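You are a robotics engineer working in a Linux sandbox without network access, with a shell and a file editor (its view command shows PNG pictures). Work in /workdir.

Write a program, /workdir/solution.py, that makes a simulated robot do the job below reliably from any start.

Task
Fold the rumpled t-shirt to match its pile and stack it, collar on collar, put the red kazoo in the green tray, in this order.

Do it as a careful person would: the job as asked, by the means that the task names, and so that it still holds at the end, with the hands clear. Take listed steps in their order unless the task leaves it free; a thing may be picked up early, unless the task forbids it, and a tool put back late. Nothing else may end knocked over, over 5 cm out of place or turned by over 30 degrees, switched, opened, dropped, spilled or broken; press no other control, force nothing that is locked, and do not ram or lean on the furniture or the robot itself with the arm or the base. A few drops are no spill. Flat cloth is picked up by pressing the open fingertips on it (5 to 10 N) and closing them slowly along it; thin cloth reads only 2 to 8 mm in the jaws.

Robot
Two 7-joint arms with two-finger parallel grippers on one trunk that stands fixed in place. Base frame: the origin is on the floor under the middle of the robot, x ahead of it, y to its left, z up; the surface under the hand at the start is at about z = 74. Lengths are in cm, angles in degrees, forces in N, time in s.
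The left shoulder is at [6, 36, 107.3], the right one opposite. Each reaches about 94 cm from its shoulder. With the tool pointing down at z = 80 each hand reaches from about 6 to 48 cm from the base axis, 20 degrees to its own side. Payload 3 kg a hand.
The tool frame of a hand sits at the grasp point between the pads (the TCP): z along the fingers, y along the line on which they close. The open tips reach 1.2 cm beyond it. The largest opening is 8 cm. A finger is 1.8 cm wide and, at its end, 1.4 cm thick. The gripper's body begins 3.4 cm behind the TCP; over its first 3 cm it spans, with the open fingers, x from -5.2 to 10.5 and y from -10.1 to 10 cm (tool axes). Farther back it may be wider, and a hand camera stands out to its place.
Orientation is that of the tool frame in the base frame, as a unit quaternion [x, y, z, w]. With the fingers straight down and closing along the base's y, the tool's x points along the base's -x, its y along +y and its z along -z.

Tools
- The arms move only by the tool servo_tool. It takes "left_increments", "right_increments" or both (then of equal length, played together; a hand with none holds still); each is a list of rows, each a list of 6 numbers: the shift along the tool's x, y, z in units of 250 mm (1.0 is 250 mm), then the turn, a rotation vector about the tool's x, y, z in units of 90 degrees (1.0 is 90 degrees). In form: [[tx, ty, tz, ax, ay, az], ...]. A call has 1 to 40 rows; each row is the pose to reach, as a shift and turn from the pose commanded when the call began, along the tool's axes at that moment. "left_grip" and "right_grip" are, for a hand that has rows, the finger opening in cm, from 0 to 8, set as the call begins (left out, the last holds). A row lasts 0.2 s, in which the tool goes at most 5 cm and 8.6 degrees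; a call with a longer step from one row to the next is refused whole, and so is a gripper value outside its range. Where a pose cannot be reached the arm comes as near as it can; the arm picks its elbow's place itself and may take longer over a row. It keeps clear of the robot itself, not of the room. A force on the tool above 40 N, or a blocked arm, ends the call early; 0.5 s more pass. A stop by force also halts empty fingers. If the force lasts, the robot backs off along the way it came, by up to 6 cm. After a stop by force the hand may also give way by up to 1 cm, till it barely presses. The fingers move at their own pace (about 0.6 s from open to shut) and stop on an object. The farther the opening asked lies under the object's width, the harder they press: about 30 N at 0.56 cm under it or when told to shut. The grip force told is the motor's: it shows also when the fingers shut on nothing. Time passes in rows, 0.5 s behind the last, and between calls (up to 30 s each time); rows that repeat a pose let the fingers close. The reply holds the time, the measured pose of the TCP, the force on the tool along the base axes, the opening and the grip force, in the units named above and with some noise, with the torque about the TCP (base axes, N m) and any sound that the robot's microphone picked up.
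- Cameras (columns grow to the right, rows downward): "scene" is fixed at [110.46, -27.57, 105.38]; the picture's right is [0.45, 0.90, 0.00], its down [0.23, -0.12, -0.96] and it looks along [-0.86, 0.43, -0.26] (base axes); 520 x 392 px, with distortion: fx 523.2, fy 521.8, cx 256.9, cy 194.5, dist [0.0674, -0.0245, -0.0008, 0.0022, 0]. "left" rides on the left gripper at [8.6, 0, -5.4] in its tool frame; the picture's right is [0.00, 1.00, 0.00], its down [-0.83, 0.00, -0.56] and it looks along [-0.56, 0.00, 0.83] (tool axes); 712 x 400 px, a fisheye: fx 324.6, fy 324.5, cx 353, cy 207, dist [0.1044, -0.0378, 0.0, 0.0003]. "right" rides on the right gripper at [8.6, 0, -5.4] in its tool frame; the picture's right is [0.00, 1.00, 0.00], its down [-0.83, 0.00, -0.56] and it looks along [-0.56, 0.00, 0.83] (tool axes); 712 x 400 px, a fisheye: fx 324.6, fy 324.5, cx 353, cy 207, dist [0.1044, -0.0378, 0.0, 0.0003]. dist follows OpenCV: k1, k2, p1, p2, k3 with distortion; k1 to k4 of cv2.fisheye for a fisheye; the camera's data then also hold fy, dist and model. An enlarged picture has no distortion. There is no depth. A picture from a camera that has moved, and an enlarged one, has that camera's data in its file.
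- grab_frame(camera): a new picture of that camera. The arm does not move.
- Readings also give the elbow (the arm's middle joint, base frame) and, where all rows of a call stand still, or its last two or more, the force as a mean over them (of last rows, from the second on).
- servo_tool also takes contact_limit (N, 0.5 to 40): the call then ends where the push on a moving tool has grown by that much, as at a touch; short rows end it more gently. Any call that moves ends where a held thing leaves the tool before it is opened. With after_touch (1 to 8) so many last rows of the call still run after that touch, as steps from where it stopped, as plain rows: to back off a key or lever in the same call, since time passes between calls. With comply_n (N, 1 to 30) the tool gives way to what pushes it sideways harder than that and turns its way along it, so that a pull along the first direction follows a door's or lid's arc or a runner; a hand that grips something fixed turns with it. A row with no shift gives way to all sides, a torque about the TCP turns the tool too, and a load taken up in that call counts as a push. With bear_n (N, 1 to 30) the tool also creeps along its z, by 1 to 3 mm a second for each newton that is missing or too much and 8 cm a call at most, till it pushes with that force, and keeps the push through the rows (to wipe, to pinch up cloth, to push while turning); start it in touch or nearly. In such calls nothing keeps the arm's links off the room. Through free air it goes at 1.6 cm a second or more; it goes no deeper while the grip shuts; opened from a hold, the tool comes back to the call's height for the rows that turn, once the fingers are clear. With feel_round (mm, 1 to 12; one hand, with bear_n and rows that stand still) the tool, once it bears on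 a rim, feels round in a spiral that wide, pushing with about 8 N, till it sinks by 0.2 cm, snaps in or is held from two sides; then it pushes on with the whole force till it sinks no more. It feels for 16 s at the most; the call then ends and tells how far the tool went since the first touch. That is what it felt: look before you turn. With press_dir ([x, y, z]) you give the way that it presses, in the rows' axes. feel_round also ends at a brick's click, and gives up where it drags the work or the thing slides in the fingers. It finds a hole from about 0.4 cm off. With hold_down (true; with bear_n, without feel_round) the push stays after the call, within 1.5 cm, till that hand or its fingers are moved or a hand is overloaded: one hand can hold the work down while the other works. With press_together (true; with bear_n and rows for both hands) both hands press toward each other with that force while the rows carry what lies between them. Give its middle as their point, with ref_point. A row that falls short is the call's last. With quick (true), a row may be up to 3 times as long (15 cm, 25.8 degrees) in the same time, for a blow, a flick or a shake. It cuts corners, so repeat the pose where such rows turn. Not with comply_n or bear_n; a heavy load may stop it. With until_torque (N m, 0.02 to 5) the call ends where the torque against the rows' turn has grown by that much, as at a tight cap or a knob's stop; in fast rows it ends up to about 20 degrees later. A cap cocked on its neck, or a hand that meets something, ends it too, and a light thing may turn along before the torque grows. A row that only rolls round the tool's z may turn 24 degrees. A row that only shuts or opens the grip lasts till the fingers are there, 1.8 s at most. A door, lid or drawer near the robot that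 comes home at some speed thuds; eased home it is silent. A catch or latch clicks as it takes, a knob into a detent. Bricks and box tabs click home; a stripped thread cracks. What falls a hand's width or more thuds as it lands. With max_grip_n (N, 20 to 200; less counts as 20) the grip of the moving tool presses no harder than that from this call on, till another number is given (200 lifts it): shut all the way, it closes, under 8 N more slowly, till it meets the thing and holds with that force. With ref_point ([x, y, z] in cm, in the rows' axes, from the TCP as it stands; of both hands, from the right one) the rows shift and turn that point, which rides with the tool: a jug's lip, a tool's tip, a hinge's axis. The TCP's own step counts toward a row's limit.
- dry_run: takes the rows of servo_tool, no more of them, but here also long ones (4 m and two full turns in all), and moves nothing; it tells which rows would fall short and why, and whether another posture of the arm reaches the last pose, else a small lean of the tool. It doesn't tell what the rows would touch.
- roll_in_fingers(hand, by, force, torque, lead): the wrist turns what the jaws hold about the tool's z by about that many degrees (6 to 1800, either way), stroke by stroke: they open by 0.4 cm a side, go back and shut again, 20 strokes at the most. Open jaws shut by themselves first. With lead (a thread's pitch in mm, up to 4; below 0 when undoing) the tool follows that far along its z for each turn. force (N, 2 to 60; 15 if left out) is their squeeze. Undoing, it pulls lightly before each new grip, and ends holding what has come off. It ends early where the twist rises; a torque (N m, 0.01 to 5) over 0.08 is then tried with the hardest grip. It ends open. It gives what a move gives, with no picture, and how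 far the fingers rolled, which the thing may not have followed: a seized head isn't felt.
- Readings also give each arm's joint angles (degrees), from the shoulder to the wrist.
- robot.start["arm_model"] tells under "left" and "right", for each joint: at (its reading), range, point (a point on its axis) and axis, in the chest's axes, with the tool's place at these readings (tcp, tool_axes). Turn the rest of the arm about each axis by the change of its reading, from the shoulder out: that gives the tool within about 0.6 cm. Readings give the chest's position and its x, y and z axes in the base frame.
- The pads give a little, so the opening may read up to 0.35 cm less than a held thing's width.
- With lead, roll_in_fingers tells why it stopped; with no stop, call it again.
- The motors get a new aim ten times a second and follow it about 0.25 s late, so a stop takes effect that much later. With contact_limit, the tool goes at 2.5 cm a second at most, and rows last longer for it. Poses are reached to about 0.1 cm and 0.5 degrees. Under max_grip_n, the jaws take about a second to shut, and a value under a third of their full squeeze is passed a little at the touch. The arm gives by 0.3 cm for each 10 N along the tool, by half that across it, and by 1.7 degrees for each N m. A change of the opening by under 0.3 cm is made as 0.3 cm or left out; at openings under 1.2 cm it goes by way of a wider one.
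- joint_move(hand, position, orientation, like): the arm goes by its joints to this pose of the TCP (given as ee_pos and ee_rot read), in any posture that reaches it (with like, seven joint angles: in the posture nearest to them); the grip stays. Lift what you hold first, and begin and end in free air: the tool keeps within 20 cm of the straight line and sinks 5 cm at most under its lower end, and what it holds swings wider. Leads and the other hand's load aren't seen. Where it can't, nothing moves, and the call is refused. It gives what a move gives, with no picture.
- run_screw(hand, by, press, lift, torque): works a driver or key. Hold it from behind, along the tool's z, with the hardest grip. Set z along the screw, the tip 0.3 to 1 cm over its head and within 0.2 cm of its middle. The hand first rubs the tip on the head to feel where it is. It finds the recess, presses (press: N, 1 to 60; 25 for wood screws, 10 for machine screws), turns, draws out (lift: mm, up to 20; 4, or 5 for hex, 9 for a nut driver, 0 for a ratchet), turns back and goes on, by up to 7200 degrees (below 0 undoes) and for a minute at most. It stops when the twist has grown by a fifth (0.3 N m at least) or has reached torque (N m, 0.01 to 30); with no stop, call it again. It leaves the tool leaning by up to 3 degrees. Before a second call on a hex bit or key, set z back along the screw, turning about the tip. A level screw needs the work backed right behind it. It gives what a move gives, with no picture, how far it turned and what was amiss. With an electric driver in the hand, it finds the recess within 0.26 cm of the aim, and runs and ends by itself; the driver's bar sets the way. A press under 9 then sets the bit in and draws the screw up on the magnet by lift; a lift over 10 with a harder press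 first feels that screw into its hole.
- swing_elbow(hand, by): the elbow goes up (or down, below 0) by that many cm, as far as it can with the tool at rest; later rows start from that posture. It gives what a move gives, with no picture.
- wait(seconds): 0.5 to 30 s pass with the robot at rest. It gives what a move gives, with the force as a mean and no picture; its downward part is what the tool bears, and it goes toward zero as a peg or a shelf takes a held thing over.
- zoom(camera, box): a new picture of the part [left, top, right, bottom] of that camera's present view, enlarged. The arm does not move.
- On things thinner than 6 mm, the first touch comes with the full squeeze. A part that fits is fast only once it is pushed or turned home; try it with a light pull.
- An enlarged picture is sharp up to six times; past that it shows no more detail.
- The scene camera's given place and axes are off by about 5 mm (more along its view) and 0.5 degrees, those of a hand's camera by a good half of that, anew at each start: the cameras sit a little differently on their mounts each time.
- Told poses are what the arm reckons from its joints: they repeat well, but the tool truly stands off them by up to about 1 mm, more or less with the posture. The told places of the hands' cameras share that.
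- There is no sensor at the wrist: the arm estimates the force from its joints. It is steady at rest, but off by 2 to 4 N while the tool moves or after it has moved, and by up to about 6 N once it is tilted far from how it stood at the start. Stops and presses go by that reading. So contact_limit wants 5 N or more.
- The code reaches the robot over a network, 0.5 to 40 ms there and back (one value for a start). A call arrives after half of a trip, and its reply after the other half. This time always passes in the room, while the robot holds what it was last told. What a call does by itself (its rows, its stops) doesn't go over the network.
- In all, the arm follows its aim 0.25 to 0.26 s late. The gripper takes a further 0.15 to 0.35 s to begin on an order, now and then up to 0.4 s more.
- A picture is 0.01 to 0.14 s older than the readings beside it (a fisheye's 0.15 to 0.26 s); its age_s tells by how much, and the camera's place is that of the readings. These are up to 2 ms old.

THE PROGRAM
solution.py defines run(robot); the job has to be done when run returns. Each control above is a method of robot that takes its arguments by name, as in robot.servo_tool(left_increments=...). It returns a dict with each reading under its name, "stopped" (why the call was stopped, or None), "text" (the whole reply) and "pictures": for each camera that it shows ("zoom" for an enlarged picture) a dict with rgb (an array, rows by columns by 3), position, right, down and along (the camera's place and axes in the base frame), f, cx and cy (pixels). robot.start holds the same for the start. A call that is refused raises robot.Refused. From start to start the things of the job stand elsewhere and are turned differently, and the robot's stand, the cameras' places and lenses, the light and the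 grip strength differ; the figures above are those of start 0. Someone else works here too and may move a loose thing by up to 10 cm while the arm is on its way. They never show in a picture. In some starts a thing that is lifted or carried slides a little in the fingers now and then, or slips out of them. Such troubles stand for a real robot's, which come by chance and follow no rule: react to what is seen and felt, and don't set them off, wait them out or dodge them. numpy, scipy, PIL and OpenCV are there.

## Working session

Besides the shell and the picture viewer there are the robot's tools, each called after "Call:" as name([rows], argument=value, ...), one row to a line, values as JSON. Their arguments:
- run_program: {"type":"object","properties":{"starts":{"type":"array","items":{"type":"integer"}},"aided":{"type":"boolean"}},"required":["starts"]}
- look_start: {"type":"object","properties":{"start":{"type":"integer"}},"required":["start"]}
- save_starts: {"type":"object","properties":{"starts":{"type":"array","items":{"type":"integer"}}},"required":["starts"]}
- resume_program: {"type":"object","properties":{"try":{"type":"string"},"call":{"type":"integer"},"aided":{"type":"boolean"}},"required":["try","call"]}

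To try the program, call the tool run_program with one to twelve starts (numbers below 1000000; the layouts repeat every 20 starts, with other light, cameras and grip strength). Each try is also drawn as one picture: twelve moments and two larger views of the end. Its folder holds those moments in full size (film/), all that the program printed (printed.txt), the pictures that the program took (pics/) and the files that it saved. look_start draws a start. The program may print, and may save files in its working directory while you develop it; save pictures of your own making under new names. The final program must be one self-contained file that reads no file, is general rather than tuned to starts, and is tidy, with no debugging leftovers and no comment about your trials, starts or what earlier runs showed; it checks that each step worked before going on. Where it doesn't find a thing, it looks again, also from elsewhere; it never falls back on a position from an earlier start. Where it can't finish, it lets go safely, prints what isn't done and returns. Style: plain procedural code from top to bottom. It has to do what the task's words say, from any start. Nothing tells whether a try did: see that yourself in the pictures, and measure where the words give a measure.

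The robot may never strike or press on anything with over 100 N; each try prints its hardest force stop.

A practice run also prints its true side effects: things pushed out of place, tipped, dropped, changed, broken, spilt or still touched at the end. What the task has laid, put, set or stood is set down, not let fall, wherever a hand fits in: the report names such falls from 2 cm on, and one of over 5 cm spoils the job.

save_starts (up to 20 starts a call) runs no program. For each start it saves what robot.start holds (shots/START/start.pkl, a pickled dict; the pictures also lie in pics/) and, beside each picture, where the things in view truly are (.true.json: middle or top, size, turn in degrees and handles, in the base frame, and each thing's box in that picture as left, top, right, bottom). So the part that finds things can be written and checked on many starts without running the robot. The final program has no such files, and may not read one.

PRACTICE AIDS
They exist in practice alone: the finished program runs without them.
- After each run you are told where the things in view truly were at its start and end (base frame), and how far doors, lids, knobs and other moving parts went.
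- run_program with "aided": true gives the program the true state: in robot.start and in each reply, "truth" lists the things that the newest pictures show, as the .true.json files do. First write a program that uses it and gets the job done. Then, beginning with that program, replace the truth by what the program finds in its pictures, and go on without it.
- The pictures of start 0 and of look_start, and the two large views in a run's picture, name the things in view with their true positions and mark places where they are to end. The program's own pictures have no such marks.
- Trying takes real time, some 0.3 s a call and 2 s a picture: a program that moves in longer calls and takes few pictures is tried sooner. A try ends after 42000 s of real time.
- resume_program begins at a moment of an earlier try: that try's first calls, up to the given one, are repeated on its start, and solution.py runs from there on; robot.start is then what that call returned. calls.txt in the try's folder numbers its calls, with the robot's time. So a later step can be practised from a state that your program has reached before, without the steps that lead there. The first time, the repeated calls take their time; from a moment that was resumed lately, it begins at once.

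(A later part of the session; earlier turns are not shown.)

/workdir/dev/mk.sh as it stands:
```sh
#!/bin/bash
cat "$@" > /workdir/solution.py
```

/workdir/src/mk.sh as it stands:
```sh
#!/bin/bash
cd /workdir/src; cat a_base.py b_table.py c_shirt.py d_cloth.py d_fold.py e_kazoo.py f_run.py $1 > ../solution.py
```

```bash
cd /workdir; ls; ls src dev runs | head -150; cat mk.sh; wc -l src/*
```

```text
dev
pics
runs
shots
solution.py
src
start0
dev:
e1.py
e2.py
e3.py
lib0.py
lib1.py
m_left.png
m_right.png
m_scene.png
mk.sh
mock0.py
mont.py
sheet.py
t.png
t2.png
v1.py
v2.py
v3.py
v4.py

runs:
002_start3
003_start0
004_start1
004_start2
004_start3
004_start8
005_start0
005_start1
005_start10
005_start11
005_start14
005_start2
005_start3
005_start4
005_start5
005_start6
005_start7
005_start8
006_start0
006_start1
006_start10
006_start11
006_start14
006_start2
006_start3
006_start4
006_start5
006_start6
006_start7
006_start8
007_start0
007_start12
007_start13
007_start14
007_start15
007_start16
007_start17
007_start18
007_start19
007_start2
007_start7
007_start9

src:
a_base.py
b_table.py
c_shirt.py
d_cloth.py
d_fold.py
e_kazoo.py
f_run.py
hook.py
mk.sh
probe.py
  248 src/a_base.py
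  118 src/b_table.py
  175 src/c_shirt.py
  330 src/d_cloth.py
  199 src/d_fold.py
   81 src/e_kazoo.py
   22 src/f_run.py
   41 src/hook.py
    2 src/mk.sh
   34 src/probe.py
 1250 totalcat: mk.sh: No such file or directory
```

```bash
cd /workdir; cat src/a_base.py src/b_table.py
```

```text
"""Fold the rumpled t-shirt, stack it on its pile, then put the red kazoo in the green tray.

Lengths are in cm and angles in degrees, in the base frame. A hand's pose is
[x, y, z, yaw, lean_x, lean_y]: with yaw 0 the fingers close along y, and the lean
is the level direction in which they point, as long as their angle from the vertical.
"""
from itertools import islice, product

import cv2
import numpy as np
from scipy.ndimage import gaussian_filter1d
from scipy.spatial import cKDTree
from scipy.spatial.transform import Rotation

TABLE = 74.0
HANDS = ("left", "right")
SIDE = {"left": 1, "right": -1}
SHOULDER = {"left": np.array([6, 36, 107.3]), "right": np.array([6, -36, 107.3])}
DOWN = Rotation.from_quat([0, 1, 0, 0])
REACH = 68.0  # from the shoulder to the wrist

# Maps of the table have x down the rows and y along the columns.
CELL = 0.2
CORNER = np.array([12.0, -104.0])
GRID = np.stack(np.meshgrid(np.arange(450), np.arange(820), indexing="ij"), -1) * CELL + CORNER

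now = {}  # the robot, its last reply, the poses it was sent to and what is known of the table


class Failed(Exception):
    """A step cannot be finished."""


# ---------------------------------------------------------------- geometry

def unit(angle):
    return np.array([np.cos(np.radians(angle)), np.sin(np.radians(angle))])


def heading(vector):
    return np.degrees(np.arctan2(vector[1], vector[0]))


def wrap(angle, period=360):
    return (angle + period / 2) % period - period / 2


def length(vector):
    return np.linalg.norm(vector, axis=-1)


def across(vector):
    return np.array([-vector[1], vector[0]])


def turned(points, angle):
    return np.asarray(points, float) @ np.array([unit(angle), across(unit(angle))])


def frame(pose):
    lean = Rotation.from_rotvec([pose[5], -pose[4], 0], degrees=True)
    return lean * Rotation.from_euler("z", pose[3], degrees=True) * DOWN


def wrist_distance(hand, position, lean):
    angle = np.radians(length(lean))
    fingers = np.append(np.radians(lean) * np.sinc(angle / np.pi), -np.cos(angle))
    arm = position - 20.7 * fingers - SHOULDER[hand]
    along = arm @ fingers
    return np.hypot(along, np.sqrt(max(arm @ arm - along ** 2, 0)) - 8.8)


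def pose_at(hand, place, z, yaw, lean=(0, 0)):
    """A pose that leans away from the shoulder as much as it takes to reach the place."""
    position, lean = np.append(place, z), np.array(lean, float)
    outward = unit(heading(position - SHOULDER[hand]))
    while wrist_distance(hand, position, lean) > REACH and lean @ outward < 45:
        lean = lean + outward
    return np.concatenate([position, [yaw], lean])


def easy_yaw(hand, place, yaw, period=180):
    """Of the yaws that close the fingers alike, the one in the middle of the wrist's range."""
    middle = heading(place - SHOULDER[hand][:2]) - 45 * SIDE[hand]
    return middle + wrap(yaw - middle, period)


# ---------------------------------------------------------------- moving

def measured(hand, near_yaw):
    rotation = Rotation.from_quat(now["reply"][hand + "_ee_rot"])
    fingers = rotation.apply([0, 0, 1])
    lean = unit(heading(fingers)) * np.degrees(np.arccos(np.clip(-fingers[2], -1, 1)))
    spin = frame([0, 0, 0, near_yaw, *lean]).inv() * rotation
    yaw = near_yaw - spin.as_rotvec(degrees=True)[2]
    return np.concatenate([now["reply"][hand + "_ee_pos"], [yaw], lean])


def gap(hand):
    return now["reply"][hand + "_finger_gap"]


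def increments(hand, poses):
    origin = now[hand]
    back = frame(origin).inv()
    return [np.append(back.apply(pose[:3] - origin[:3]) / 25,
                      (back * frame(pose)).as_rotvec(degrees=True) / 90).tolist() for pose in poses]


def move(paths, steps, grip=None, pressing=False, **options):
    """Take each hand through its way points, at so many cm a row; tell whether they got there."""
    steps = np.broadcast_to(steps, len(next(iter(paths.values()))))
    rows = {hand: [now[hand]] for hand in paths}
    for index, step in enumerate(steps):
        legs = {hand: path[index] - rows[hand][-1] for hand, path in paths.items()}
        swing = 20 if step > 5 else 8.3
        count = max(max(length(leg[:3]) / step, length(leg[3:]) / swing) for leg in legs.values())
        count = max(1, int(np.ceil(count - 1e-6)))
        for hand, leg in legs.items():
            rows[hand] += [rows[hand][-1] + leg * (k + 1) / count for k in range(count)]
    if max(steps) > 5:
        options["quick"] = True
    for first in range(1, len(next(iter(rows.values()))), 40):
        parts = {hand: poses[first:first + 40] for hand, poses in rows.items()}
        orders = {hand + "_increments": increments(hand, poses) for hand, poses in parts.items()}
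        if grip is not None:
            orders.update({hand + "_grip": grip for hand in paths})
        now["reply"] = now["robot"].servo_tool(**orders, **options)
        arrived = not now["reply"]["stopped"]
        for hand, poses in parts.items():
            actual = measured(hand, poses[-1][3])
            error = actual - poses[-1]
            arrived = arrived and length(error[:3]) < 1.5 and length(error[3:]) < 5
            slack = 1.0 if pressing else 0.35
            exact = length(error[:3]) < slack and length(error[3:]) < 3.5 * slack
            now[hand] = poses[-1] if exact and not now["reply"]["stopped"] else actual
        if not arrived:
            return False
    return True


def raised(hand, by):
    return now[hand] + [0, 0, by, 0, 0, 0]


def rest_pose(hand):
    return pose_at(hand, [40, 38 * SIDE[hand]], 108, -30 * SIDE[hand])


# ---------------------------------------------------------------- seeing

def project(picture, points):
    offset = np.asarray(points, np.float32) - np.float32(picture["position"])
    x, y, z = (offset @ np.float32(picture[axis]) for axis in ("right", "down", "along"))
    if picture.get("model") == "fisheye":
        radius = np.hypot(x, y) + 1e-6
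        angle = np.arctan2(radius, z)
        scale = angle * np.polyval([*picture["dist"][::-1], 1], angle ** 2) / radius
        scale = np.where(angle < 1.2, scale, 1e4)
    else:
        scale = 1 / np.maximum(z, 1e-3)
    return np.stack([picture["f"] * x * scale + picture["cx"],
                     picture.get("fy", picture["f"]) * y * scale + picture["cy"]], -1).astype(np.float32)


def from_above(picture, z, grid=GRID):
    """The picture as a map of the level plane at z, with the grey table's colour as 1."""
    pixels = picture["rgb"][::4, ::4].reshape(-1, 3).astype(np.float32)
    grey = pixels[(pixels.min(1) > 0.62 * pixels.max(1)) & (pixels.max(1) > 45)]
    white = np.median(grey, 0) if len(grey) else np.float32([110] * 3)
    image = cv2.GaussianBlur(picture["rgb"].astype(np.float32), (0, 0), 0.6) / white
    spots = project(picture, np.dstack([grid, np.full(grid.shape[:2], z)]))
    return cv2.remap(image, spots, None, cv2.INTER_LINEAR)


def coloured(image, name):
    red, green, blue = np.moveaxis(image, -1, 0)
    warm = (green - blue) / np.maximum(red - blue, 1e-3)  # 0 is red, 1 is yellow
    if name == "orange":
        return (red > 0.2) & (warm > 0.26) & (green < 0.69 * red) & (blue < 0.42 * red)
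    if name == "red":
        return (red > 0.3) & (abs(warm) < 0.24) & (np.maximum(green, blue) < 0.68 * red)
    if name == "green":
        return (green > 0.15) & (np.maximum(red, blue) < 0.8 * green)
    if name == "blue":
        return (blue > 0.25) & (np.maximum(red, green) < 0.76 * blue)
    return (image.min(-1) > 0.75 * image.max(-1)) & (image.min(-1) > 0.4)


def grown(mask, by):
    """The mask widened by so many cm, or narrowed if that is negative."""
    if by < 0:
        return ~grown(~mask, -by)
    return cv2.distanceTransform((~mask).astype(np.uint8), cv2.DIST_L2, 5) * CELL <= by


def patches(mask, least):
    """The mask's patches of at least so many square cm, largest first and with their holes filled."""
    contours = cv2.findContours(mask.astype(np.uint8), cv2.RETR_EXTERNAL, cv2.CHAIN_APPROX_NONE)[0]
    contours = [contour for contour in contours if cv2.contourArea(contour) * CELL ** 2 >= least]
    contours.sort(key=cv2.contourArea, reverse=True)
    return [cv2.drawContours(np.zeros(mask.shape, np.uint8), [contour], -1, 1, -1) > 0 for contour in contours]


def polygon(points):
    cells = np.round((np.asarray(points) - CORNER)[:, ::-1] / CELL).astype(np.int32)
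    return cv2.fillPoly(np.zeros(GRID.shape[:2], np.uint8), [cells], 1) > 0


def hull(points):
    return cv2.convexHull(np.float32(points))[:, 0]


def at(image, points):
    cells = np.round((np.asarray(points) - CORNER) / CELL).astype(int)
    cells = np.clip(cells, 0, np.array(image.shape[:2]) - 1)
    return image[cells[..., 0], cells[..., 1]]


def box(mask):
    """Middle, length, width and long direction of the smallest rectangle round a patch."""
    middle, (first, second), angle = cv2.minAreaRect(np.float32(GRID[mask]))
    return np.array(middle), max(first, second), min(first, second), angle + 90 * (second > first)


def view_pose(hand, place, height, yaw=0, lean=28):
    """Where the hand holds its camera so high over a place."""
    pose = np.concatenate([[0, 0, 0, yaw], -lean * unit(yaw)])
    position = np.append(place, TABLE + height) - frame(pose).apply([8.6, 0, -5.4])
    return pose_at(hand, position[:2], position[2], yaw, pose[4:])


def snap(hand, region=None):
    """A picture from this hand's camera, enlarged to the given points if there are any."""
    if region is None:
        return now["robot"].grab_frame(camera=hand)["pictures"][hand]
    pose, lens = now[hand], now["robot"].start["pictures"][hand]
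    axes = frame(pose).apply([[8.6, 0, -5.4], [0, 1, 0], [-0.83, 0, -0.56], [-0.56, 0, 0.83]])
    camera = dict(lens, position=pose[:3] + axes[0], right=axes[1], down=axes[2], along=axes[3])
    spots = project(camera, np.column_stack([region, np.full(len(region), TABLE)]))
    limits = np.clip([spots.min(0), spots.max(0)], 0, lens["rgb"].shape[1::-1])
    return now["robot"].zoom(camera=hand, box=[int(value) for value in limits.ravel()])["pictures"]["zoom"]


def look(hand, place, height, yaw=0):
    pose = view_pose(hand, place, height, yaw)
    move({hand: [pose] * 3}, 9, grip=8)
    return snap(hand)


# ---------------------------------------------------------------- the table

def table_top(picture, image):
    """The rectangle round the grey top, leaving out the part of the picture that shows the fingers."""
    spots = (project(picture, np.dstack([GRID, np.full(GRID.shape[:2], TABLE)]))
             - [picture["cx"], picture["cy"]]) / picture["f"]
    fingers = (spots[..., 1] > 0.22) & (abs(spots[..., 0]) > 0.27)
    grey = patches(grown(coloured(image, "grey") & ~fingers, -1.0), 500)
    if not grey:
        return np.zeros_like(fingers)
    return grown(polygon(cv2.boxPoints(cv2.minAreaRect(np.float32(GRID[grey[0]])))), 0.6)


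def things_of(image, colour):
    """The patches of a colour on the table, joined across small gaps such as a kazoo's cap."""
    mask = coloured(image, colour) & grown(now["table"], -1.0)
    solid = grown(grown(mask, -0.25), 0.45) & mask
    return patches(grown(grown(solid, 2.5), -2.45) | solid, 6)


def squareness(mask):
    _, long, wide, _ = box(mask)
    return mask.sum() * CELL ** 2 / (long * wide)


def white_label(picture, z, region):
    """Where the white middle of the print lies on the plane at z, or None."""
    image = from_above(picture, z)
    dark = grown(grown((image[..., 0] < 0.6 * np.median(image[region, 0])) & region, 0.4), -0.4)
    for disc in patches(dark, 14):
        label = grown(disc, -1.2) & (image[..., 2] > 0.55)
        if label.sum() * CELL ** 2 > 0.8:
            return GRID[label].mean(0)
    return None


def read_print(picture, z, region):
    """The print's middle and the direction from its lettering up to the collar, or None."""
    label = white_label(picture, z, region)
    if label is None:
        return None
    image = from_above(picture, z)[..., 0]
    ring = (abs(length(GRID - label) - 6.1) < 1.9) & grown(region, -0.8)
    ink = np.maximum(0.86 * np.percentile(image[ring], 70) - image, 0)
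    offsets, weights = GRID[ring] - label, ink[ring]
    toward = max(range(0, 360, 5), key=lambda a: weights[abs(turned(offsets, -a)[:, 0] - 4.7) < 1.4].sum())
    for _ in range(3):
        local = turned(GRID - label, -toward)
        text = (abs(local[..., 0] - 4.9) < 2.2) & (abs(local[..., 1]) < 6) & (length(local) > 4.0) & region
        if ink[text].sum() <= 0:
            return None
        spread = np.cov(local[text].T, aweights=ink[text])
        toward -= np.degrees(np.arctan2(2 * spread[0, 1], spread[1, 1] - spread[0, 0])) / 2
    return label, wrap(toward + 180)


def survey():
    """Find the table, the pile, the rumpled shirt and the things to keep clear of."""
    for place in ([47, -15], [54, -34], [47, 4], [60, -20]):
        pose = view_pose("right", place, 62, lean=22)
        move({"left": [rest_pose("left")] * 3, "right": [pose] * 3}, 9, grip=8)
        picture = snap("right")
        image = from_above(picture, TABLE)
        now["table"] = table_top(picture, image)
        shirts = sorted(patches(coloured(image, "orange") & now["table"], 150), key=squareness)
        things = [things_of(image, colour) for colour in ("green", "red", "blue")]
        if len(shirts) >= 2 and things[0] and things[1]:
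            now["things"] = grown(np.any(sum(things, []), 0), 0.3)
            now["shirt"] = GRID[shirts[0]].mean(0)
            return picture, shirts[-1]
    raise Failed("the shirt, its pile, the kazoo and the tray were not all found")


def pile_height(first, second, region):
    """The height at which two pictures agree on the place of the top shirt's print, or None."""
    spots = [white_label(picture, TABLE, region) for picture in (first, second)]
    if spots[0] is None or spots[1] is None:
        return None
    slopes = [(spot - picture["position"][:2]) / (picture["position"][2] - TABLE)
              for spot, picture in zip(spots, (first, second))]
    change = slopes[0] - slopes[1]
    return TABLE + (spots[0] - spots[1]) @ change / (change @ change)


def rectangle(middle, angle, long, wide):
    return middle + turned(np.array([[1, 1], [1, -1], [-1, -1], [-1, 1]]) * [long / 2, wide / 2], angle)


def read_pile(picture, top, near):
    """Note the top shirt's place, size and collar direction, and the room that is left on the table."""
    mask = coloured(from_above(picture, top - 1), "orange") & now["table"]
    found = [patch for patch in patches(grown(grown(mask, -0.6), 0.6), 250) if squareness(patch) > 0.85]
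    if not found:
        return False
    patch = min(found, key=lambda patch: length(GRID[patch].mean(0) - near))
    middle, long, wide, angle = box(patch)
    printed = read_print(picture, top, patch)
    if printed is None or length(middle - near) > 14:
        return False
    angle = printed[1] + wrap(angle - printed[1], 90)
    now["pile"] = {"middle": middle, "angle": angle, "long": long, "wide": wide, "top": top, "label": printed[0]}
    now["board"] = polygon(rectangle(middle, angle, long + 3, wide + 3))
    for name, free in (("room", ~(now["board"] | now["things"])), ("inside", now["table"])):
        ins, outs = (cv2.distanceTransform(side.astype(np.uint8), cv2.DIST_L2, 5) for side in (free, ~free))
        now[name] = (ins - outs) * CELL
    return True


def find_pile(overview, patch):
    near = GRID[patch].mean(0)
    for shift, height in (([0, 0], 38), ([-3, -4], 44), ([4, -2], 34)):
        picture = look("right", near + shift, height)
        top = pile_height(overview, picture, grown(patch, 3))
        if top is not None and TABLE + 1 < top < TABLE + 12 and read_pile(picture, top, near):
            return
    raise Failed("the pile could not be measured")
```

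```bash
cd /workdir; cat src/c_shirt.py src/d_cloth.py
```

```text
# ---------------------------------------------------------------- the shirt in a picture

# Half of the flat shirt: across from its middle, and up from its hem.
HEM, CUFF, COLLAR, PRINT = np.array([[14.6, 0], [24.3, 30.2], [0, 41.5], [0, 29.7]])
EDGE = [[0, 0], HEM, [14.8, 23.8], [18.6, 22.4], CUFF, [13.7, 37.6], [6.3, 41.5], [3.5, 40.6], [0, 40.3]]
SEAMS = [[[0, 1.1], [14, 1.1]], [[17.9, 23.2], [23.2, 30.5]],
         [[14.6, 24.2], [12.6, 27.5], [11.9, 31.5], [12.4, 35], [13.4, 37.2]],
         [[6, 40.3], [3.3, 39], [0, 38.6]]]
OUTLINE = np.vstack([EDGE, np.array(EDGE)[-2:0:-1] * [-1, 1]])


def samples(lines):
    """Points 1.5 cm apart along lines on both halves of the shirt, and the normals there."""
    points, normals = [], []
    for line in lines:
        for start, end in zip(np.array(line[:-1], float), np.array(line[1:], float)):
            count = max(1, round(length(end - start) / 1.5))
            points += [start + (end - start) * (k + 0.5) / count for k in range(count)]
            normals += [-across(end - start) / length(end - start)] * count
    return [np.vstack([half, np.array(half) * [-1, 1]]) for half in (points, normals)]


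def contour_of(mask):
    """The points round a patch and the outward normals there."""
    contour = max(cv2.findContours(mask.astype(np.uint8), cv2.RETR_EXTERNAL, cv2.CHAIN_APPROX_NONE)[0], key=len)
    points = contour[:, 0, ::-1] * CELL + CORNER
    tangents = gaussian_filter1d(points, 4, axis=0, order=1, mode="wrap")
    normals = tangents[:, ::-1] * [1, -1] / np.maximum(length(tangents), 1e-6)[:, None]
    if (normals * (points - points.mean(0))).sum() < 0:
        normals = -normals
    return points, normals


def dark_lines(picture, mask, z):
    """Points on the thin dark lines of stitching and creases, and the normals there."""
    low, high = GRID[mask].min(0), GRID[mask].max(0)
    grid = np.stack(np.meshgrid(*(np.arange(a, b, 0.1) for a, b in zip(low, high)), indexing="ij"), -1)
    image = from_above(picture, z, grid)
    shade = cv2.GaussianBlur(np.log(image[..., 0] + 0.05), (0, 0), 1.1)
    xx, xy, yy = (cv2.Sobel(shade, -1, columns, 2 - columns) for columns in range(3))
    ridge = (xx + yy) / 2 + np.hypot((xx - yy) / 2, xy)
    cloth = at(grown(mask, -0.5), grid) & (cv2.blur(image[..., 0], (9, 9)) > 0.68 * np.median(image[at(mask, grid), 0]))
    lines = cloth & (ridge > max(0.05, 3.2 * np.percentile(ridge[cloth], 70)))
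    angles = np.arctan2(2 * xy[lines], (xx - yy)[lines])[::2] / 2
    if len(angles) == 0:
        return CORNER[None], np.eye(2)[:1]
    return grid[lines][::2], np.column_stack([np.cos(angles), np.sin(angles)])


def placed(fit, points):
    """Points of the flat shirt, where a fit puts them on the table."""
    return np.asarray(points, float) @ fit[:2] + fit[2]


def doubled(normals):
    """Normals with their angles doubled, so that opposite ones become equal."""
    return np.column_stack([normals[:, 0] ** 2 - normals[:, 1] ** 2, 2 * normals[:, 0] * normals[:, 1]])


def rough_fits(mask, features, label):
    """The few places and turns at which the flat shirt's edges and seams meet the most of what is seen."""
    middle = GRID[mask].mean(0)
    cells = np.stack(np.meshgrid(*[np.arange(-56, 57)] * 2, indexing="ij"), -1) + middle
    near = []
    for (points, normals), period in zip(features, (360, 180)):
        maps = []
        for angle in range(0, 360, 15):
            chosen = points[abs(wrap(heading(normals.T) - angle, period)) < 20]
            empty = np.ones(cells.shape[:2], np.uint8)
            empty[tuple(np.clip(np.round(chosen - middle).astype(int) + 56, 0, 112).T)] = 0
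            maps.append(np.exp(-np.minimum(cv2.distanceTransform(empty, cv2.DIST_L2, 3), 9) ** 2 / 3.5))
        near.append(maps)
    covered = at(mask, cells).astype(np.float32)
    printed = np.zeros_like(covered) if label is None else np.exp(-length(cells - label) ** 2 / 12)
    body = np.array([[u, v] for u in range(-12, 13, 6) for v in range(3, 40, 6)])
    found = []
    for angle in range(0, 360, 6):
        terms = [(covered, point, 0.5) for point in body] + [(printed, PRINT, 20)]
        for maps, (points, normals), weight in zip(near, PATTERN, (1.0, 0.7)):
            bins = np.round((heading(normals.T) + angle) / 15).astype(int) % 24
            terms += [(maps[index], point, weight) for index, point in zip(bins, points)]
        offsets = np.round(turned([term[1] - [0, 22] for term in terms], angle)).astype(int) + 31
        score = sum(weight * image[i:i + 51, j:j + 51] for (image, _, weight), (i, j) in zip(terms, offsets))
        shift = np.array(np.unravel_index(score.argmax(), score.shape)) - 25
        found.append((score.max(), angle, middle + shift - turned([0, 22], angle)))
    fits = []
    for _, angle, origin in sorted(found, key=lambda item: -item[0]):
        if all(abs(wrap(angle - heading(fit[0]))) > 15 for fit in fits) and len(fits) < 4:
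            fits.append(np.vstack([turned(np.eye(2), angle), origin]))
    return fits


def refined(fit, features, pattern):
    """The fit drawn onto the nearest like edges and seams, with a little stretch; and how well each point meets."""
    trees = [cKDTree(np.column_stack([points, 4 * kind(normals)]))
             for (points, normals), kind in zip(features, (np.asarray, lambda n: doubled(n) / 2))]
    for reach in (2.5, 2.5, 2, 2, 1.5, 1.5, 1.2, 1.2):
        rows, goals, meets = [], [], []
        for tree, (points, normals), kind in zip(trees, pattern, (np.asarray, lambda n: doubled(n) / 2)):
            normals = normals @ fit[:2]
            distance, index = tree.query(np.column_stack([placed(fit, points), 4 * kind(normals)]))
            meets.append(np.exp(-(distance / reach) ** 2 / 2))
            weighted = normals * np.sqrt(meets[-1])[:, None]
            rows.append(np.column_stack([points[:, :1] * weighted, points[:, 1:] * weighted, weighted]))
            goals.append((tree.data[index, :2] * weighted).sum(1))
        rigid = turned(np.eye(2), heading(fit[0] - across(fit[1]))).ravel()
        rows += [25 * np.eye(6)[:4], 0.1 * np.eye(6)[4:]]
        goals += [25 * rigid, 0.1 * fit[2]]
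        fit = np.linalg.lstsq(np.vstack(rows), np.concatenate(goals), rcond=None)[0].reshape(3, 2)
    return fit, meets


PATTERN = [samples([EDGE]), samples(SEAMS)]


def read_shirt(picture, mask):
    """Fit the flat shirt to what is seen of it, and tell whether its front is up."""
    z = TABLE + 0.4
    features = [contour_of(mask), dark_lines(picture, mask, z)]
    label = white_label(picture, z, mask)
    best = None
    for fit in rough_fits(mask, features, label):
        fit, meets = refined(fit, features, PATTERN)
        flat = polygon(placed(fit, OUTLINE))
        overlap = (flat & mask).sum() / (flat | mask).sum()
        score = meets[0].sum() + 0.7 * meets[1].sum() + 30 * overlap
        if label is not None:
            score += 20 * np.exp(-length(placed(fit, PRINT) - label) ** 2 / 12)
        if best is None or score > best["score"]:
            best = {"fit": fit, "score": score, "overlap": overlap, "meets": meets}
    image = from_above(picture, z)
    chest = mask & (length(GRID - placed(best["fit"], PRINT - [0, 1.5])) < 7)
    ink = grown(grown(chest & (image[..., 0] < 0.55 * np.median(image[mask, 0])), -0.25), 0.25)
    return dict(best, mask=mask, features=features, front=ink.sum() * CELL ** 2 > 6)


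def shirt_mask(picture, near):
    """The orange patch near a place, apart from what the pile covers in this picture."""
    pile, eye = now["pile"], picture["position"]
    foot = rectangle(pile["middle"], pile["angle"], pile["long"] + 2, pile["wide"] + 2)
    top = eye[:2] + (foot - eye[:2]) * (eye[2] - TABLE) / (eye[2] - pile["top"])
    mask = coloured(from_above(picture, TABLE + 0.4), "orange") & grown(now["table"], 3)
    mask = grown(grown(mask & ~polygon(hull(np.vstack([foot, top]))), -0.3), 0.3)
    found = patches(grown(grown(mask, 0.5), -0.5) | mask, 25)
    if not found:
        return None
    return max(found, key=lambda patch: patch.sum() / (1 + (length(GRID[patch].mean(0) - near) / 20) ** 2))


def see_shirt(size=31, height=62):
    """Look down on the whole shirt with the right hand, with the left one out of the way."""
    best = None
    elsewhere = [[48, -15], [56, -40], [48, 10], [68, -15]]
    for _ in range(5):
        near = np.array(now["shirt"], float)
        pose = view_pose("right", near, height, lean=22)
        paths = {"left": rest_pose("left"), "right": pose}
        move({hand: [raised(hand, max(0, TABLE + 16 - now[hand][2]))] + [goal] * 3 for hand, goal in paths.items()},
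             9, grip=8)
        picture = snap("right", rectangle(near, 0, 2 * size, 2 * size))
        mask = shirt_mask(picture, near)
        if mask is None:
            now["shirt"], size, height = (elsewhere or [near]).pop(0), 40, 62
            continue
        best = picture, mask
        low, high = GRID[mask].min(0), GRID[mask].max(0)
        now["shirt"] = (low + high) / 2
        if (abs(np.array([low, high]) - near) < [min(size, 0.47 * height) - 1, size - 1]).all() or size > 33:
            break
        size, height = max(size + 2, 31), 62
    if best is None:
        raise Failed("the shirt was not found")
    return best


# ---------------------------------------------------------------- handling cloth

BODY = np.array([[x, y, -3.4] for x in np.linspace(-5.2, 10.5, 5) for y in np.linspace(-10.1, 10.1, 5)])


def clearance(pose, on_pile):
    """How far the gripper's body stays over the table and what stands on it."""
    points = pose[:3] + frame(pose).apply(BODY)
    floor = TABLE + 2.7 * at(grown(now["things"], 1.5), points[:, :2])
    if not on_pile:
        floor = np.where(at(now["board"], points[:, :2]), now["pile"]["top"], floor)
    return (points[:, 2] - floor).min()


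def pinch_poses(hand, place, yaw, turn=0, z=TABLE + 1.3, freedom=90):
    """Poses for a pinch with both fingertips level, best first; the wrist can go on by the turn."""
    middle = heading(place - SHOULDER[hand][:2]) - 45 * SIDE[hand]
    found = []
    for offset in [angle for angle in (0, 15, -15, 30, -30, 50, -50, 70, -70, 90) if abs(angle) <= freedom]:
        for flip in (0, 180):
            spin = middle + wrap(yaw + offset + flip - middle)
            strain = max(abs(spin - middle), abs(spin + turn - middle))
            for lean in (0, 10, -10, 20, -20, 30, -30):
                pose = np.concatenate([place, [z + 0.004 * abs(lean), spin], lean * unit(spin)])
                if strain < 150 and wrist_distance(hand, pose[:3], pose[4:]) < REACH + 1.5:
                    found.append((abs(offset) + 0.7 * abs(lean) + 0.1 * strain + 0.4 * max(strain - 110, 0), pose))
    found.sort(key=lambda item: item[0])
    return list(islice((pose for _, pose in found if clearance(pose, z > TABLE + 4) > 0.4), 3))


def reachable(paths):
    orders = {hand + "_increments": increments(hand, path) for hand, path in paths.items()}
    return "short" not in now["robot"].dry_run(**orders)["text"]


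def approach(hand, pose):
    above = pose_at(hand, pose[:2], pose[2] + 13, pose[3], pose[4:])
    return [above] + [pose + [0, 0, height, 0, 0, 0] for height in (3.2, 1.0, 0)]


def choose(options, then=None):
    """The best pinch pose for each hand with which the arms get there, and on along a given way."""
    for poses in sorted(product(*(enumerate(poses) for poses in options.values())),
                        key=lambda pairs: sum(rank for rank, _ in pairs))[:6]:
        poses = dict(zip(options, (pose for _, pose in poses)))
        onward = then(poses) if then else {hand: [] for hand in poses}
        if reachable({hand: approach(hand, pose)[::3] + onward[hand] for hand, pose in poses.items()}):
            return poses
    return None


def holding(hand):
    return 0.1 < gap(hand) < 2.5


def pinch(poses, width=4.0, thick=False):
    """Press the open fingertips on the cloth, close them and lift a little; tell whether all hold."""
    paths = {hand: approach(hand, pose) for hand, pose in poses.items()}
    arrived = move({hand: path + path[-1:] for hand, path in paths.items()}, [9, 4.8, 2.2, 0.5, 1],
                   grip=width, pressing=True)
    if not arrived and any(now[hand][2] > pose[2] + 4 for hand, pose in poses.items()):
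        return False
    if thick:
        move({hand: [now[hand]] * 3 for hand in poses}, 1, bear_n=8)
    elif arrived:
        force = {hand: now["reply"][hand + "_ft_force"][2] for hand in poses}
        if not all(4 < value < 16 for value in force.values()):
            move({hand: [raised(hand, np.clip((value - 8) * 0.03, -0.2, 0.6))] for hand, value in force.items()},
                 1, pressing=True)
    move({hand: [now[hand], raised(hand, 0.5), raised(hand, 1.5)] for hand in poses}, [1, 0.25, 0.5], grip=0)
    return all(holding(hand) for hand in poses)


def let_go(strokes, width=3.0):
    """Open, stroke the pinched tuft flat and rise."""
    move({hand: [now[hand]] + [now[hand] + [*stroke, height, 0, 0, 0] for height in (0, 5)]
          for hand, stroke in strokes.items()}, [1, 2, 2.5], grip=width)


def put_down():
    """Lay down whatever the hands still hold, clear of the other things, and let go."""
    held = [hand for hand in HANDS if holding(hand)]
    high = [hand for hand in held if now[hand][2] > TABLE + 10]
    if len(high) == 1:
        hand, other = high[0], HANDS[high[0] == "left"]
        move({other: [raised(other, max(0, TABLE + 20 - now[other][2])), rest_pose(other)]}, 8, grip=4)
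        _, origin, angle = best_place([0], rectangle(0, 0, 36, 20), [(hand, [-16, 0]), (hand, [16, 0])])
        yaw = easy_yaw(hand, origin, now[hand][3], 360)
        move({hand: [pose_at(hand, origin + [16, 0], TABLE + 48, yaw), pose_at(hand, origin - [16, 0], TABLE + 4, yaw)]}, 4.8)
        now["shirt"] = origin
    elif high:
        move({hand: [pose_at(hand, now[hand][:2], max(TABLE + 4, floor_at(now[hand][:2]) + 4), now[hand][3])]
              for hand in high}, 4.8)
    if held:
        let_go({hand: [0, 0] for hand in held}, 5)


def floor_at(place):
    return now["pile"]["top"] if at(grown(now["board"], 10), place) else TABLE


def best_place(angles, cloth, stops, swept=None, in_air=()):
    """Where and how turned cloth lies clear on the table, with the hands' stops in reach: cost, origin, angle."""
    origins = GRID[50:380:7, 200:640:7].reshape(-1, 2)
    best = (np.inf,)
    for angle in angles:
        spots = origins[:, None] + turned(cloth, angle)
        cost = (2 * np.maximum(4.5 - at(now["room"], spots).min(1), 0) ** 2
                + 1.5 * np.maximum(2.5 - at(now["inside"], spots).min(1), 0) ** 2)
        if swept is not None:
            cost += np.maximum(3 - at(now["room"], origins[:, None] + turned(swept, angle)).min(1), 0) ** 2
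        for weight, points in ((0.5, stops), (0.08, in_air)):
            for hand, point in points:
                distance = length(origins + turned(point, angle) - SHOULDER[hand][:2])
                cost += weight * (np.maximum(distance - 74, 0) ** 2 + 2 * np.maximum(30 - distance, 0) ** 2)
                cost += 0.0005 * (distance - 52) ** 2
        cost += 0.002 * (angle - np.mean(angles)) ** 2
        if cost.min() < best[0]:
            best = (cost.min(), origins[cost.argmin()], angle)
    return best


def tip_near(edge, place, outward, within=7):
    """The most outstanding point of an outline near a place, or None."""
    close = edge[length(edge - place) < within]
    if len(close) == 0:
        return None
    return close[np.argmax((close - place) @ outward - 0.3 * length(close - place))]


def inset(mask, tip, by):
    """The point so far from a tip toward the cloth behind it."""
    cloth = GRID[mask]
    return tip + by * unit(heading(cloth[length(cloth - tip) < 4].mean(0) - tip))


def workable(mask):
    """The part of the shirt on which the fingers can come down."""
    free = mask & (now["room"] > 2.5) & (now["inside"] > 0.8)
    return (patches(free, 10) or [mask])[0]


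def corners_of(shirt, side):
    """The hem corner and the cuff's tip of one side: where to pinch each, and how far it lies from its place."""
    mask = workable(shirt["mask"])
    edge = contour_of(mask)[0]
    found = []
    for corner, outward in ((HEM, [0.7, -0.7]), (CUFF, [1, 0.1])):
        place = placed(shirt["fit"], corner * [side, 1])
        tip = tip_near(edge, place, np.multiply(outward, [side, 1]) @ shirt["fit"][:2], 11)
        found.append((None, 99) if tip is None else (inset(mask, tip, 2.1), length(tip - place)))
    return found


# ---------------------------------------------------------------- spreading the shirt

def pair_poses(middle, angle, half, z, yaws):
    return {hand: pose_at(hand, middle + turned([0, SIDE[hand] * half], angle), z, yaws[hand] + angle)
            for hand in HANDS}


def pair_of(places):
    """Middle, turn from the y axis and half length of the line between the hands' places."""
    line = places["left"][:2] - places["right"][:2]
    return (places["left"][:2] + places["right"][:2]) / 2, wrap(heading(line) - 90), length(line) / 2


def plan_lay(cloth, stops, half, sides):
    """Plan to lay cloth given across and along the line between the hands, trailing to one of the sides."""
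    depth = cloth[:, 0].max()
    plans = []
    for side in sides:
        flip = [side, 1]
        ends = [(hand, [0, SIDE[hand] * half]) for hand in HANDS]
        starts = [(hand, [side * (depth + 6), SIDE[hand] * half]) for hand in HANDS]
        cost, middle, angle = best_place(range(-40, 41, 8), cloth * flip,
                                         ends + [(hand, np.multiply(point, flip)) for hand, point in stops],
                                         (cloth + [6, 0]) * flip, starts)
        plans.append((cost, {"middle": middle, "angle": angle, "side": side, "depth": depth, "half": half,
                             "centre": middle + turned([side * depth / 2, 0], angle)}))
    return min(plans, key=lambda item: item[0])[1]


def lay_out(plan, longest):
    """Lift the shirt by both hands till it hangs free, stretch it gently and draw it out flat on the table."""
    middle, angle, half = pair_of(now)
    yaws = {hand: now[hand][3] - angle for hand in HANDS}
    trail = plan["side"] * unit(plan["angle"])
    top = TABLE + plan["depth"] + 6
    run = plan["depth"] + 14
    while run > 20:
        poses = pair_poses(plan["middle"] + run * trail, plan["angle"], longest / 2, top, yaws)
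        if all(length(pose[4:]) < 32 and length(pose[:2] - SHOULDER[hand][:2]) > 26 and pose[0] > 24
               for hand, pose in poses.items()):
            break
        run -= 1
    start = plan["middle"] + run * trail
    half = min(half, longest / 2 - 3) - 0.5
    way = [pair_poses(middle + (start - middle) * part, angle + (plan["angle"] - angle) * turn, half, z, yaws)
           for part, turn, z in ((0, 0, TABLE + 9), (0.3, 0.5, top - 16), (0.7, 1, top), (1, 1, top))]
    if not move({hand: [poses[hand] for poses in way] for hand in HANDS}, [3, 6, 6, 4]):
        return False
    taut = pair_poses(start, plan["angle"], longest / 2, top, yaws)
    move({hand: [pose] for hand, pose in taut.items()}, 0.5, contact_limit=5)
    if not all(holding(hand) for hand in HANDS):
        return False
    half = pair_of(now)[2] - 1.3
    last = min(half, plan["half"] + 1)
    way = [pair_poses(plan["middle"] + back * trail, plan["angle"], span, z, yaws)
           for back, span, z in ((run, half, top - 1), (7, half, TABLE + 7.5), (0, last, TABLE + 2.8))]
    now["shirt"] = plan["centre"]
    if not move({hand: [poses[hand] for poses in way] for hand in HANDS}, [1, 4.8, 3]):
        return False
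    let_go({hand: -3 * trail for hand in HANDS}, 3.5)
    return True


def loose_tip(shirt, spent):
    """Where to pinch a tip of the shirt that is sharp, far out and has stitching near it."""
    mask = workable(shirt["mask"])
    cloth = GRID[mask]
    tips = hull(cloth)
    lines, body = cKDTree(shirt["features"][1][0]), cKDTree(cloth)
    sharp = 1 - body.query_ball_point(tips, 4, return_length=True) * CELL ** 2 / 25
    score = 2 * sharp + length(tips - cloth.mean(0)) / 20 - 0.25 * np.minimum(lines.query(tips)[0], 4)
    for side in (1, -1):
        score += 0.7 * np.exp(-length(tips - placed(shirt["fit"], HEM * [side, 1])) ** 2 / 10)
    for place in spent:
        score -= 2 * np.exp(-length(tips - place) ** 2 / 50)
    for tip in tips[np.argsort(-score)]:
        place = inset(mask, tip, 1.9)
        yield place, heading(place - tip) - 90


def hang_and_spread(shirt, spent):
    """Hang the shirt from one tip, take the point that hangs lowest as well, and lay it out between the two."""
    for place, yaw in islice(loose_tip(shirt, spent), 0, 12, 2):
        poses = choose({"right": pinch_poses("right", place, yaw)})
        if poses:
            break
    else:
        return False
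    spent.append(place)
    if not pinch(poses):
        return False
    spent.clear()
    line = np.array([[x, y] for x in (-18, -9, 0, 9) for y in (-7, 7)] + [[-23, 0], [21, 0]])
    _, middle, angle = best_place(range(-60, -19, 8), line, [("left", [-20, 0]), ("left", [-4, 0]), ("right", [21, 0])])
    along = unit(angle)
    yaw = easy_yaw("right", middle, angle)
    turn = yaw - now["right"][3]
    start = middle - 23 * along
    way = [raised("right", 6), pose_at("right", (place + middle) / 2, TABLE + 30, yaw - turn / 2),
           pose_at("right", start + 4 * along, TABLE + 54, yaw), pose_at("right", start, TABLE + 54, yaw),
           pose_at("right", start, TABLE + 51, yaw), pose_at("right", middle + 21 * along, TABLE + 8, yaw)]
    now["shirt"] = middle
    if not move({"right": way}, [3, 8, 8, 2, 1.5, 4.8]) or not holding("right"):
        return False
    view = view_pose("left", middle - 17 * along + [0, 4], 38, -30, lean=22)
    move({"left": [view] * 3}, 9, grip=8)
    mask = shirt_mask(snap("left"), middle - 10 * along)
    if mask is None:
        return False
    mask = workable(mask)
    edge = contour_of(mask)[0]
    place = inset(mask, edge[np.argmax(length(edge - now["right"][:2]) * ((edge - now["right"][:2]) @ along < 0))], 2.1)
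    _, angle, half = pair_of({"left": place, "right": now["right"]})
    poses = choose({"left": pinch_poses("left", place, angle + 90, -angle)})
    if not poses or not pinch(poses):
        return False
    half = min(half + 3, 21)
    cloth = np.array([[x, k * (half + 3 - 0.4 * x)] for x in (0, 10, 20, 30) for k in (-1, 0, 1)])
    plan = plan_lay(cloth, [(hand, [22, 0]) for hand in HANDS], half, (1, -1))
    laid = lay_out(plan, 52)
    spent.append(now["right"][:2])
    return laid


def spread_by_side(shirt, side):
    """Take the shirt by one side's hem corner and cuff, and lay it flat on its front."""
    (hem, _), (cuff, _) = corners_of(shirt, side)
    sleeve_hand = "left" if (cuff - hem) @ unit(heading(hem + cuff - [12, 0]) / 2 + 90) > 0 else "right"
    hem_hand = HANDS[sleeve_hand == "left"]
    places = {sleeve_hand: cuff, hem_hand: hem}
    middle, angle, _ = pair_of(places)
    held = np.array([HEM + [-1.5, 1.5], CUFF - [2.1, 0.2]])
    along = unit(heading(held[1] - held[0]))
    axes = np.array([across(along), along * SIDE[sleeve_hand]]).T
    cloth = (np.vstack([OUTLINE, PATTERN[0][0][::3]]) - held.mean(0)) @ axes
    others = (held * [-1, 1] - held.mean(0)) @ axes
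    trailing = np.sign((placed(shirt["fit"], [0, 20]) - middle) @ unit(angle)) * (-1 if shirt["front"] else 1)
    plan = plan_lay(cloth, zip((hem_hand, sleeve_hand), others), length(held[1] - held[0]) / 2, [trailing])
    poses = choose({hand: pinch_poses(hand, place, angle + 90, plan["angle"] - angle) for hand, place in places.items()})
    return bool(poses) and pinch(poses) and lay_out(plan, 38)


def flat_enough(shirt):
    """Whether the shirt lies open on its front, with all four corners out."""
    misses = [miss for side in (1, -1) for _, miss in corners_of(shirt, side)]
    edge = shirt["features"][0][0]
    flat = polygon(placed(shirt["fit"], OUTLINE))
    middle = polygon(placed(shirt["fit"], [[-10, 1.5], [10, 1.5], [10, 38], [-10, 38]]))
    print("  flat?", np.round(misses, 1), "overlap %.2f" % shirt["overlap"], "front", shirt["front"], "score %.0f" % shirt["score"],
          "missing %.0f" % ((middle & ~shirt["mask"]).sum() * CELL ** 2), "out", (~at(grown(flat, 3), edge)).sum())
    return (not shirt["front"] and shirt["overlap"] > 0.88 and max(misses) < 4.5
            and (middle & ~shirt["mask"]).sum() * CELL ** 2 < 6 and at(grown(flat, 3), edge).all())


def spread(passes):
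    """Work on the shirt until it lies flat on its front."""
    spent, vain, before = [], 0, 0
    for count in range(passes + 1):
        shirt = read_shirt(*see_shirt())
        if flat_enough(shirt):
            return shirt
        if count == passes:
            break
        misses = {side: [miss for _, miss in corners_of(shirt, side)] for side in (1, -1)}
        side = min(misses, key=lambda side: misses[side][0] + 0.6 * misses[side][1])
        vain = vain + 1 if shirt["overlap"] < before + 0.03 else 0
        before = shirt["overlap"]
        if shirt["score"] > 58 and shirt["overlap"] > 0.42 and misses[side][0] < 7 and misses[side][1] < 10 and vain < 2:
            done = spread_by_side(shirt, side)
        else:
            done, vain, before = hang_and_spread(shirt, spent), 0, 0
        if not done:
            put_down()
    raise Failed("the shirt could not be spread flat")
```

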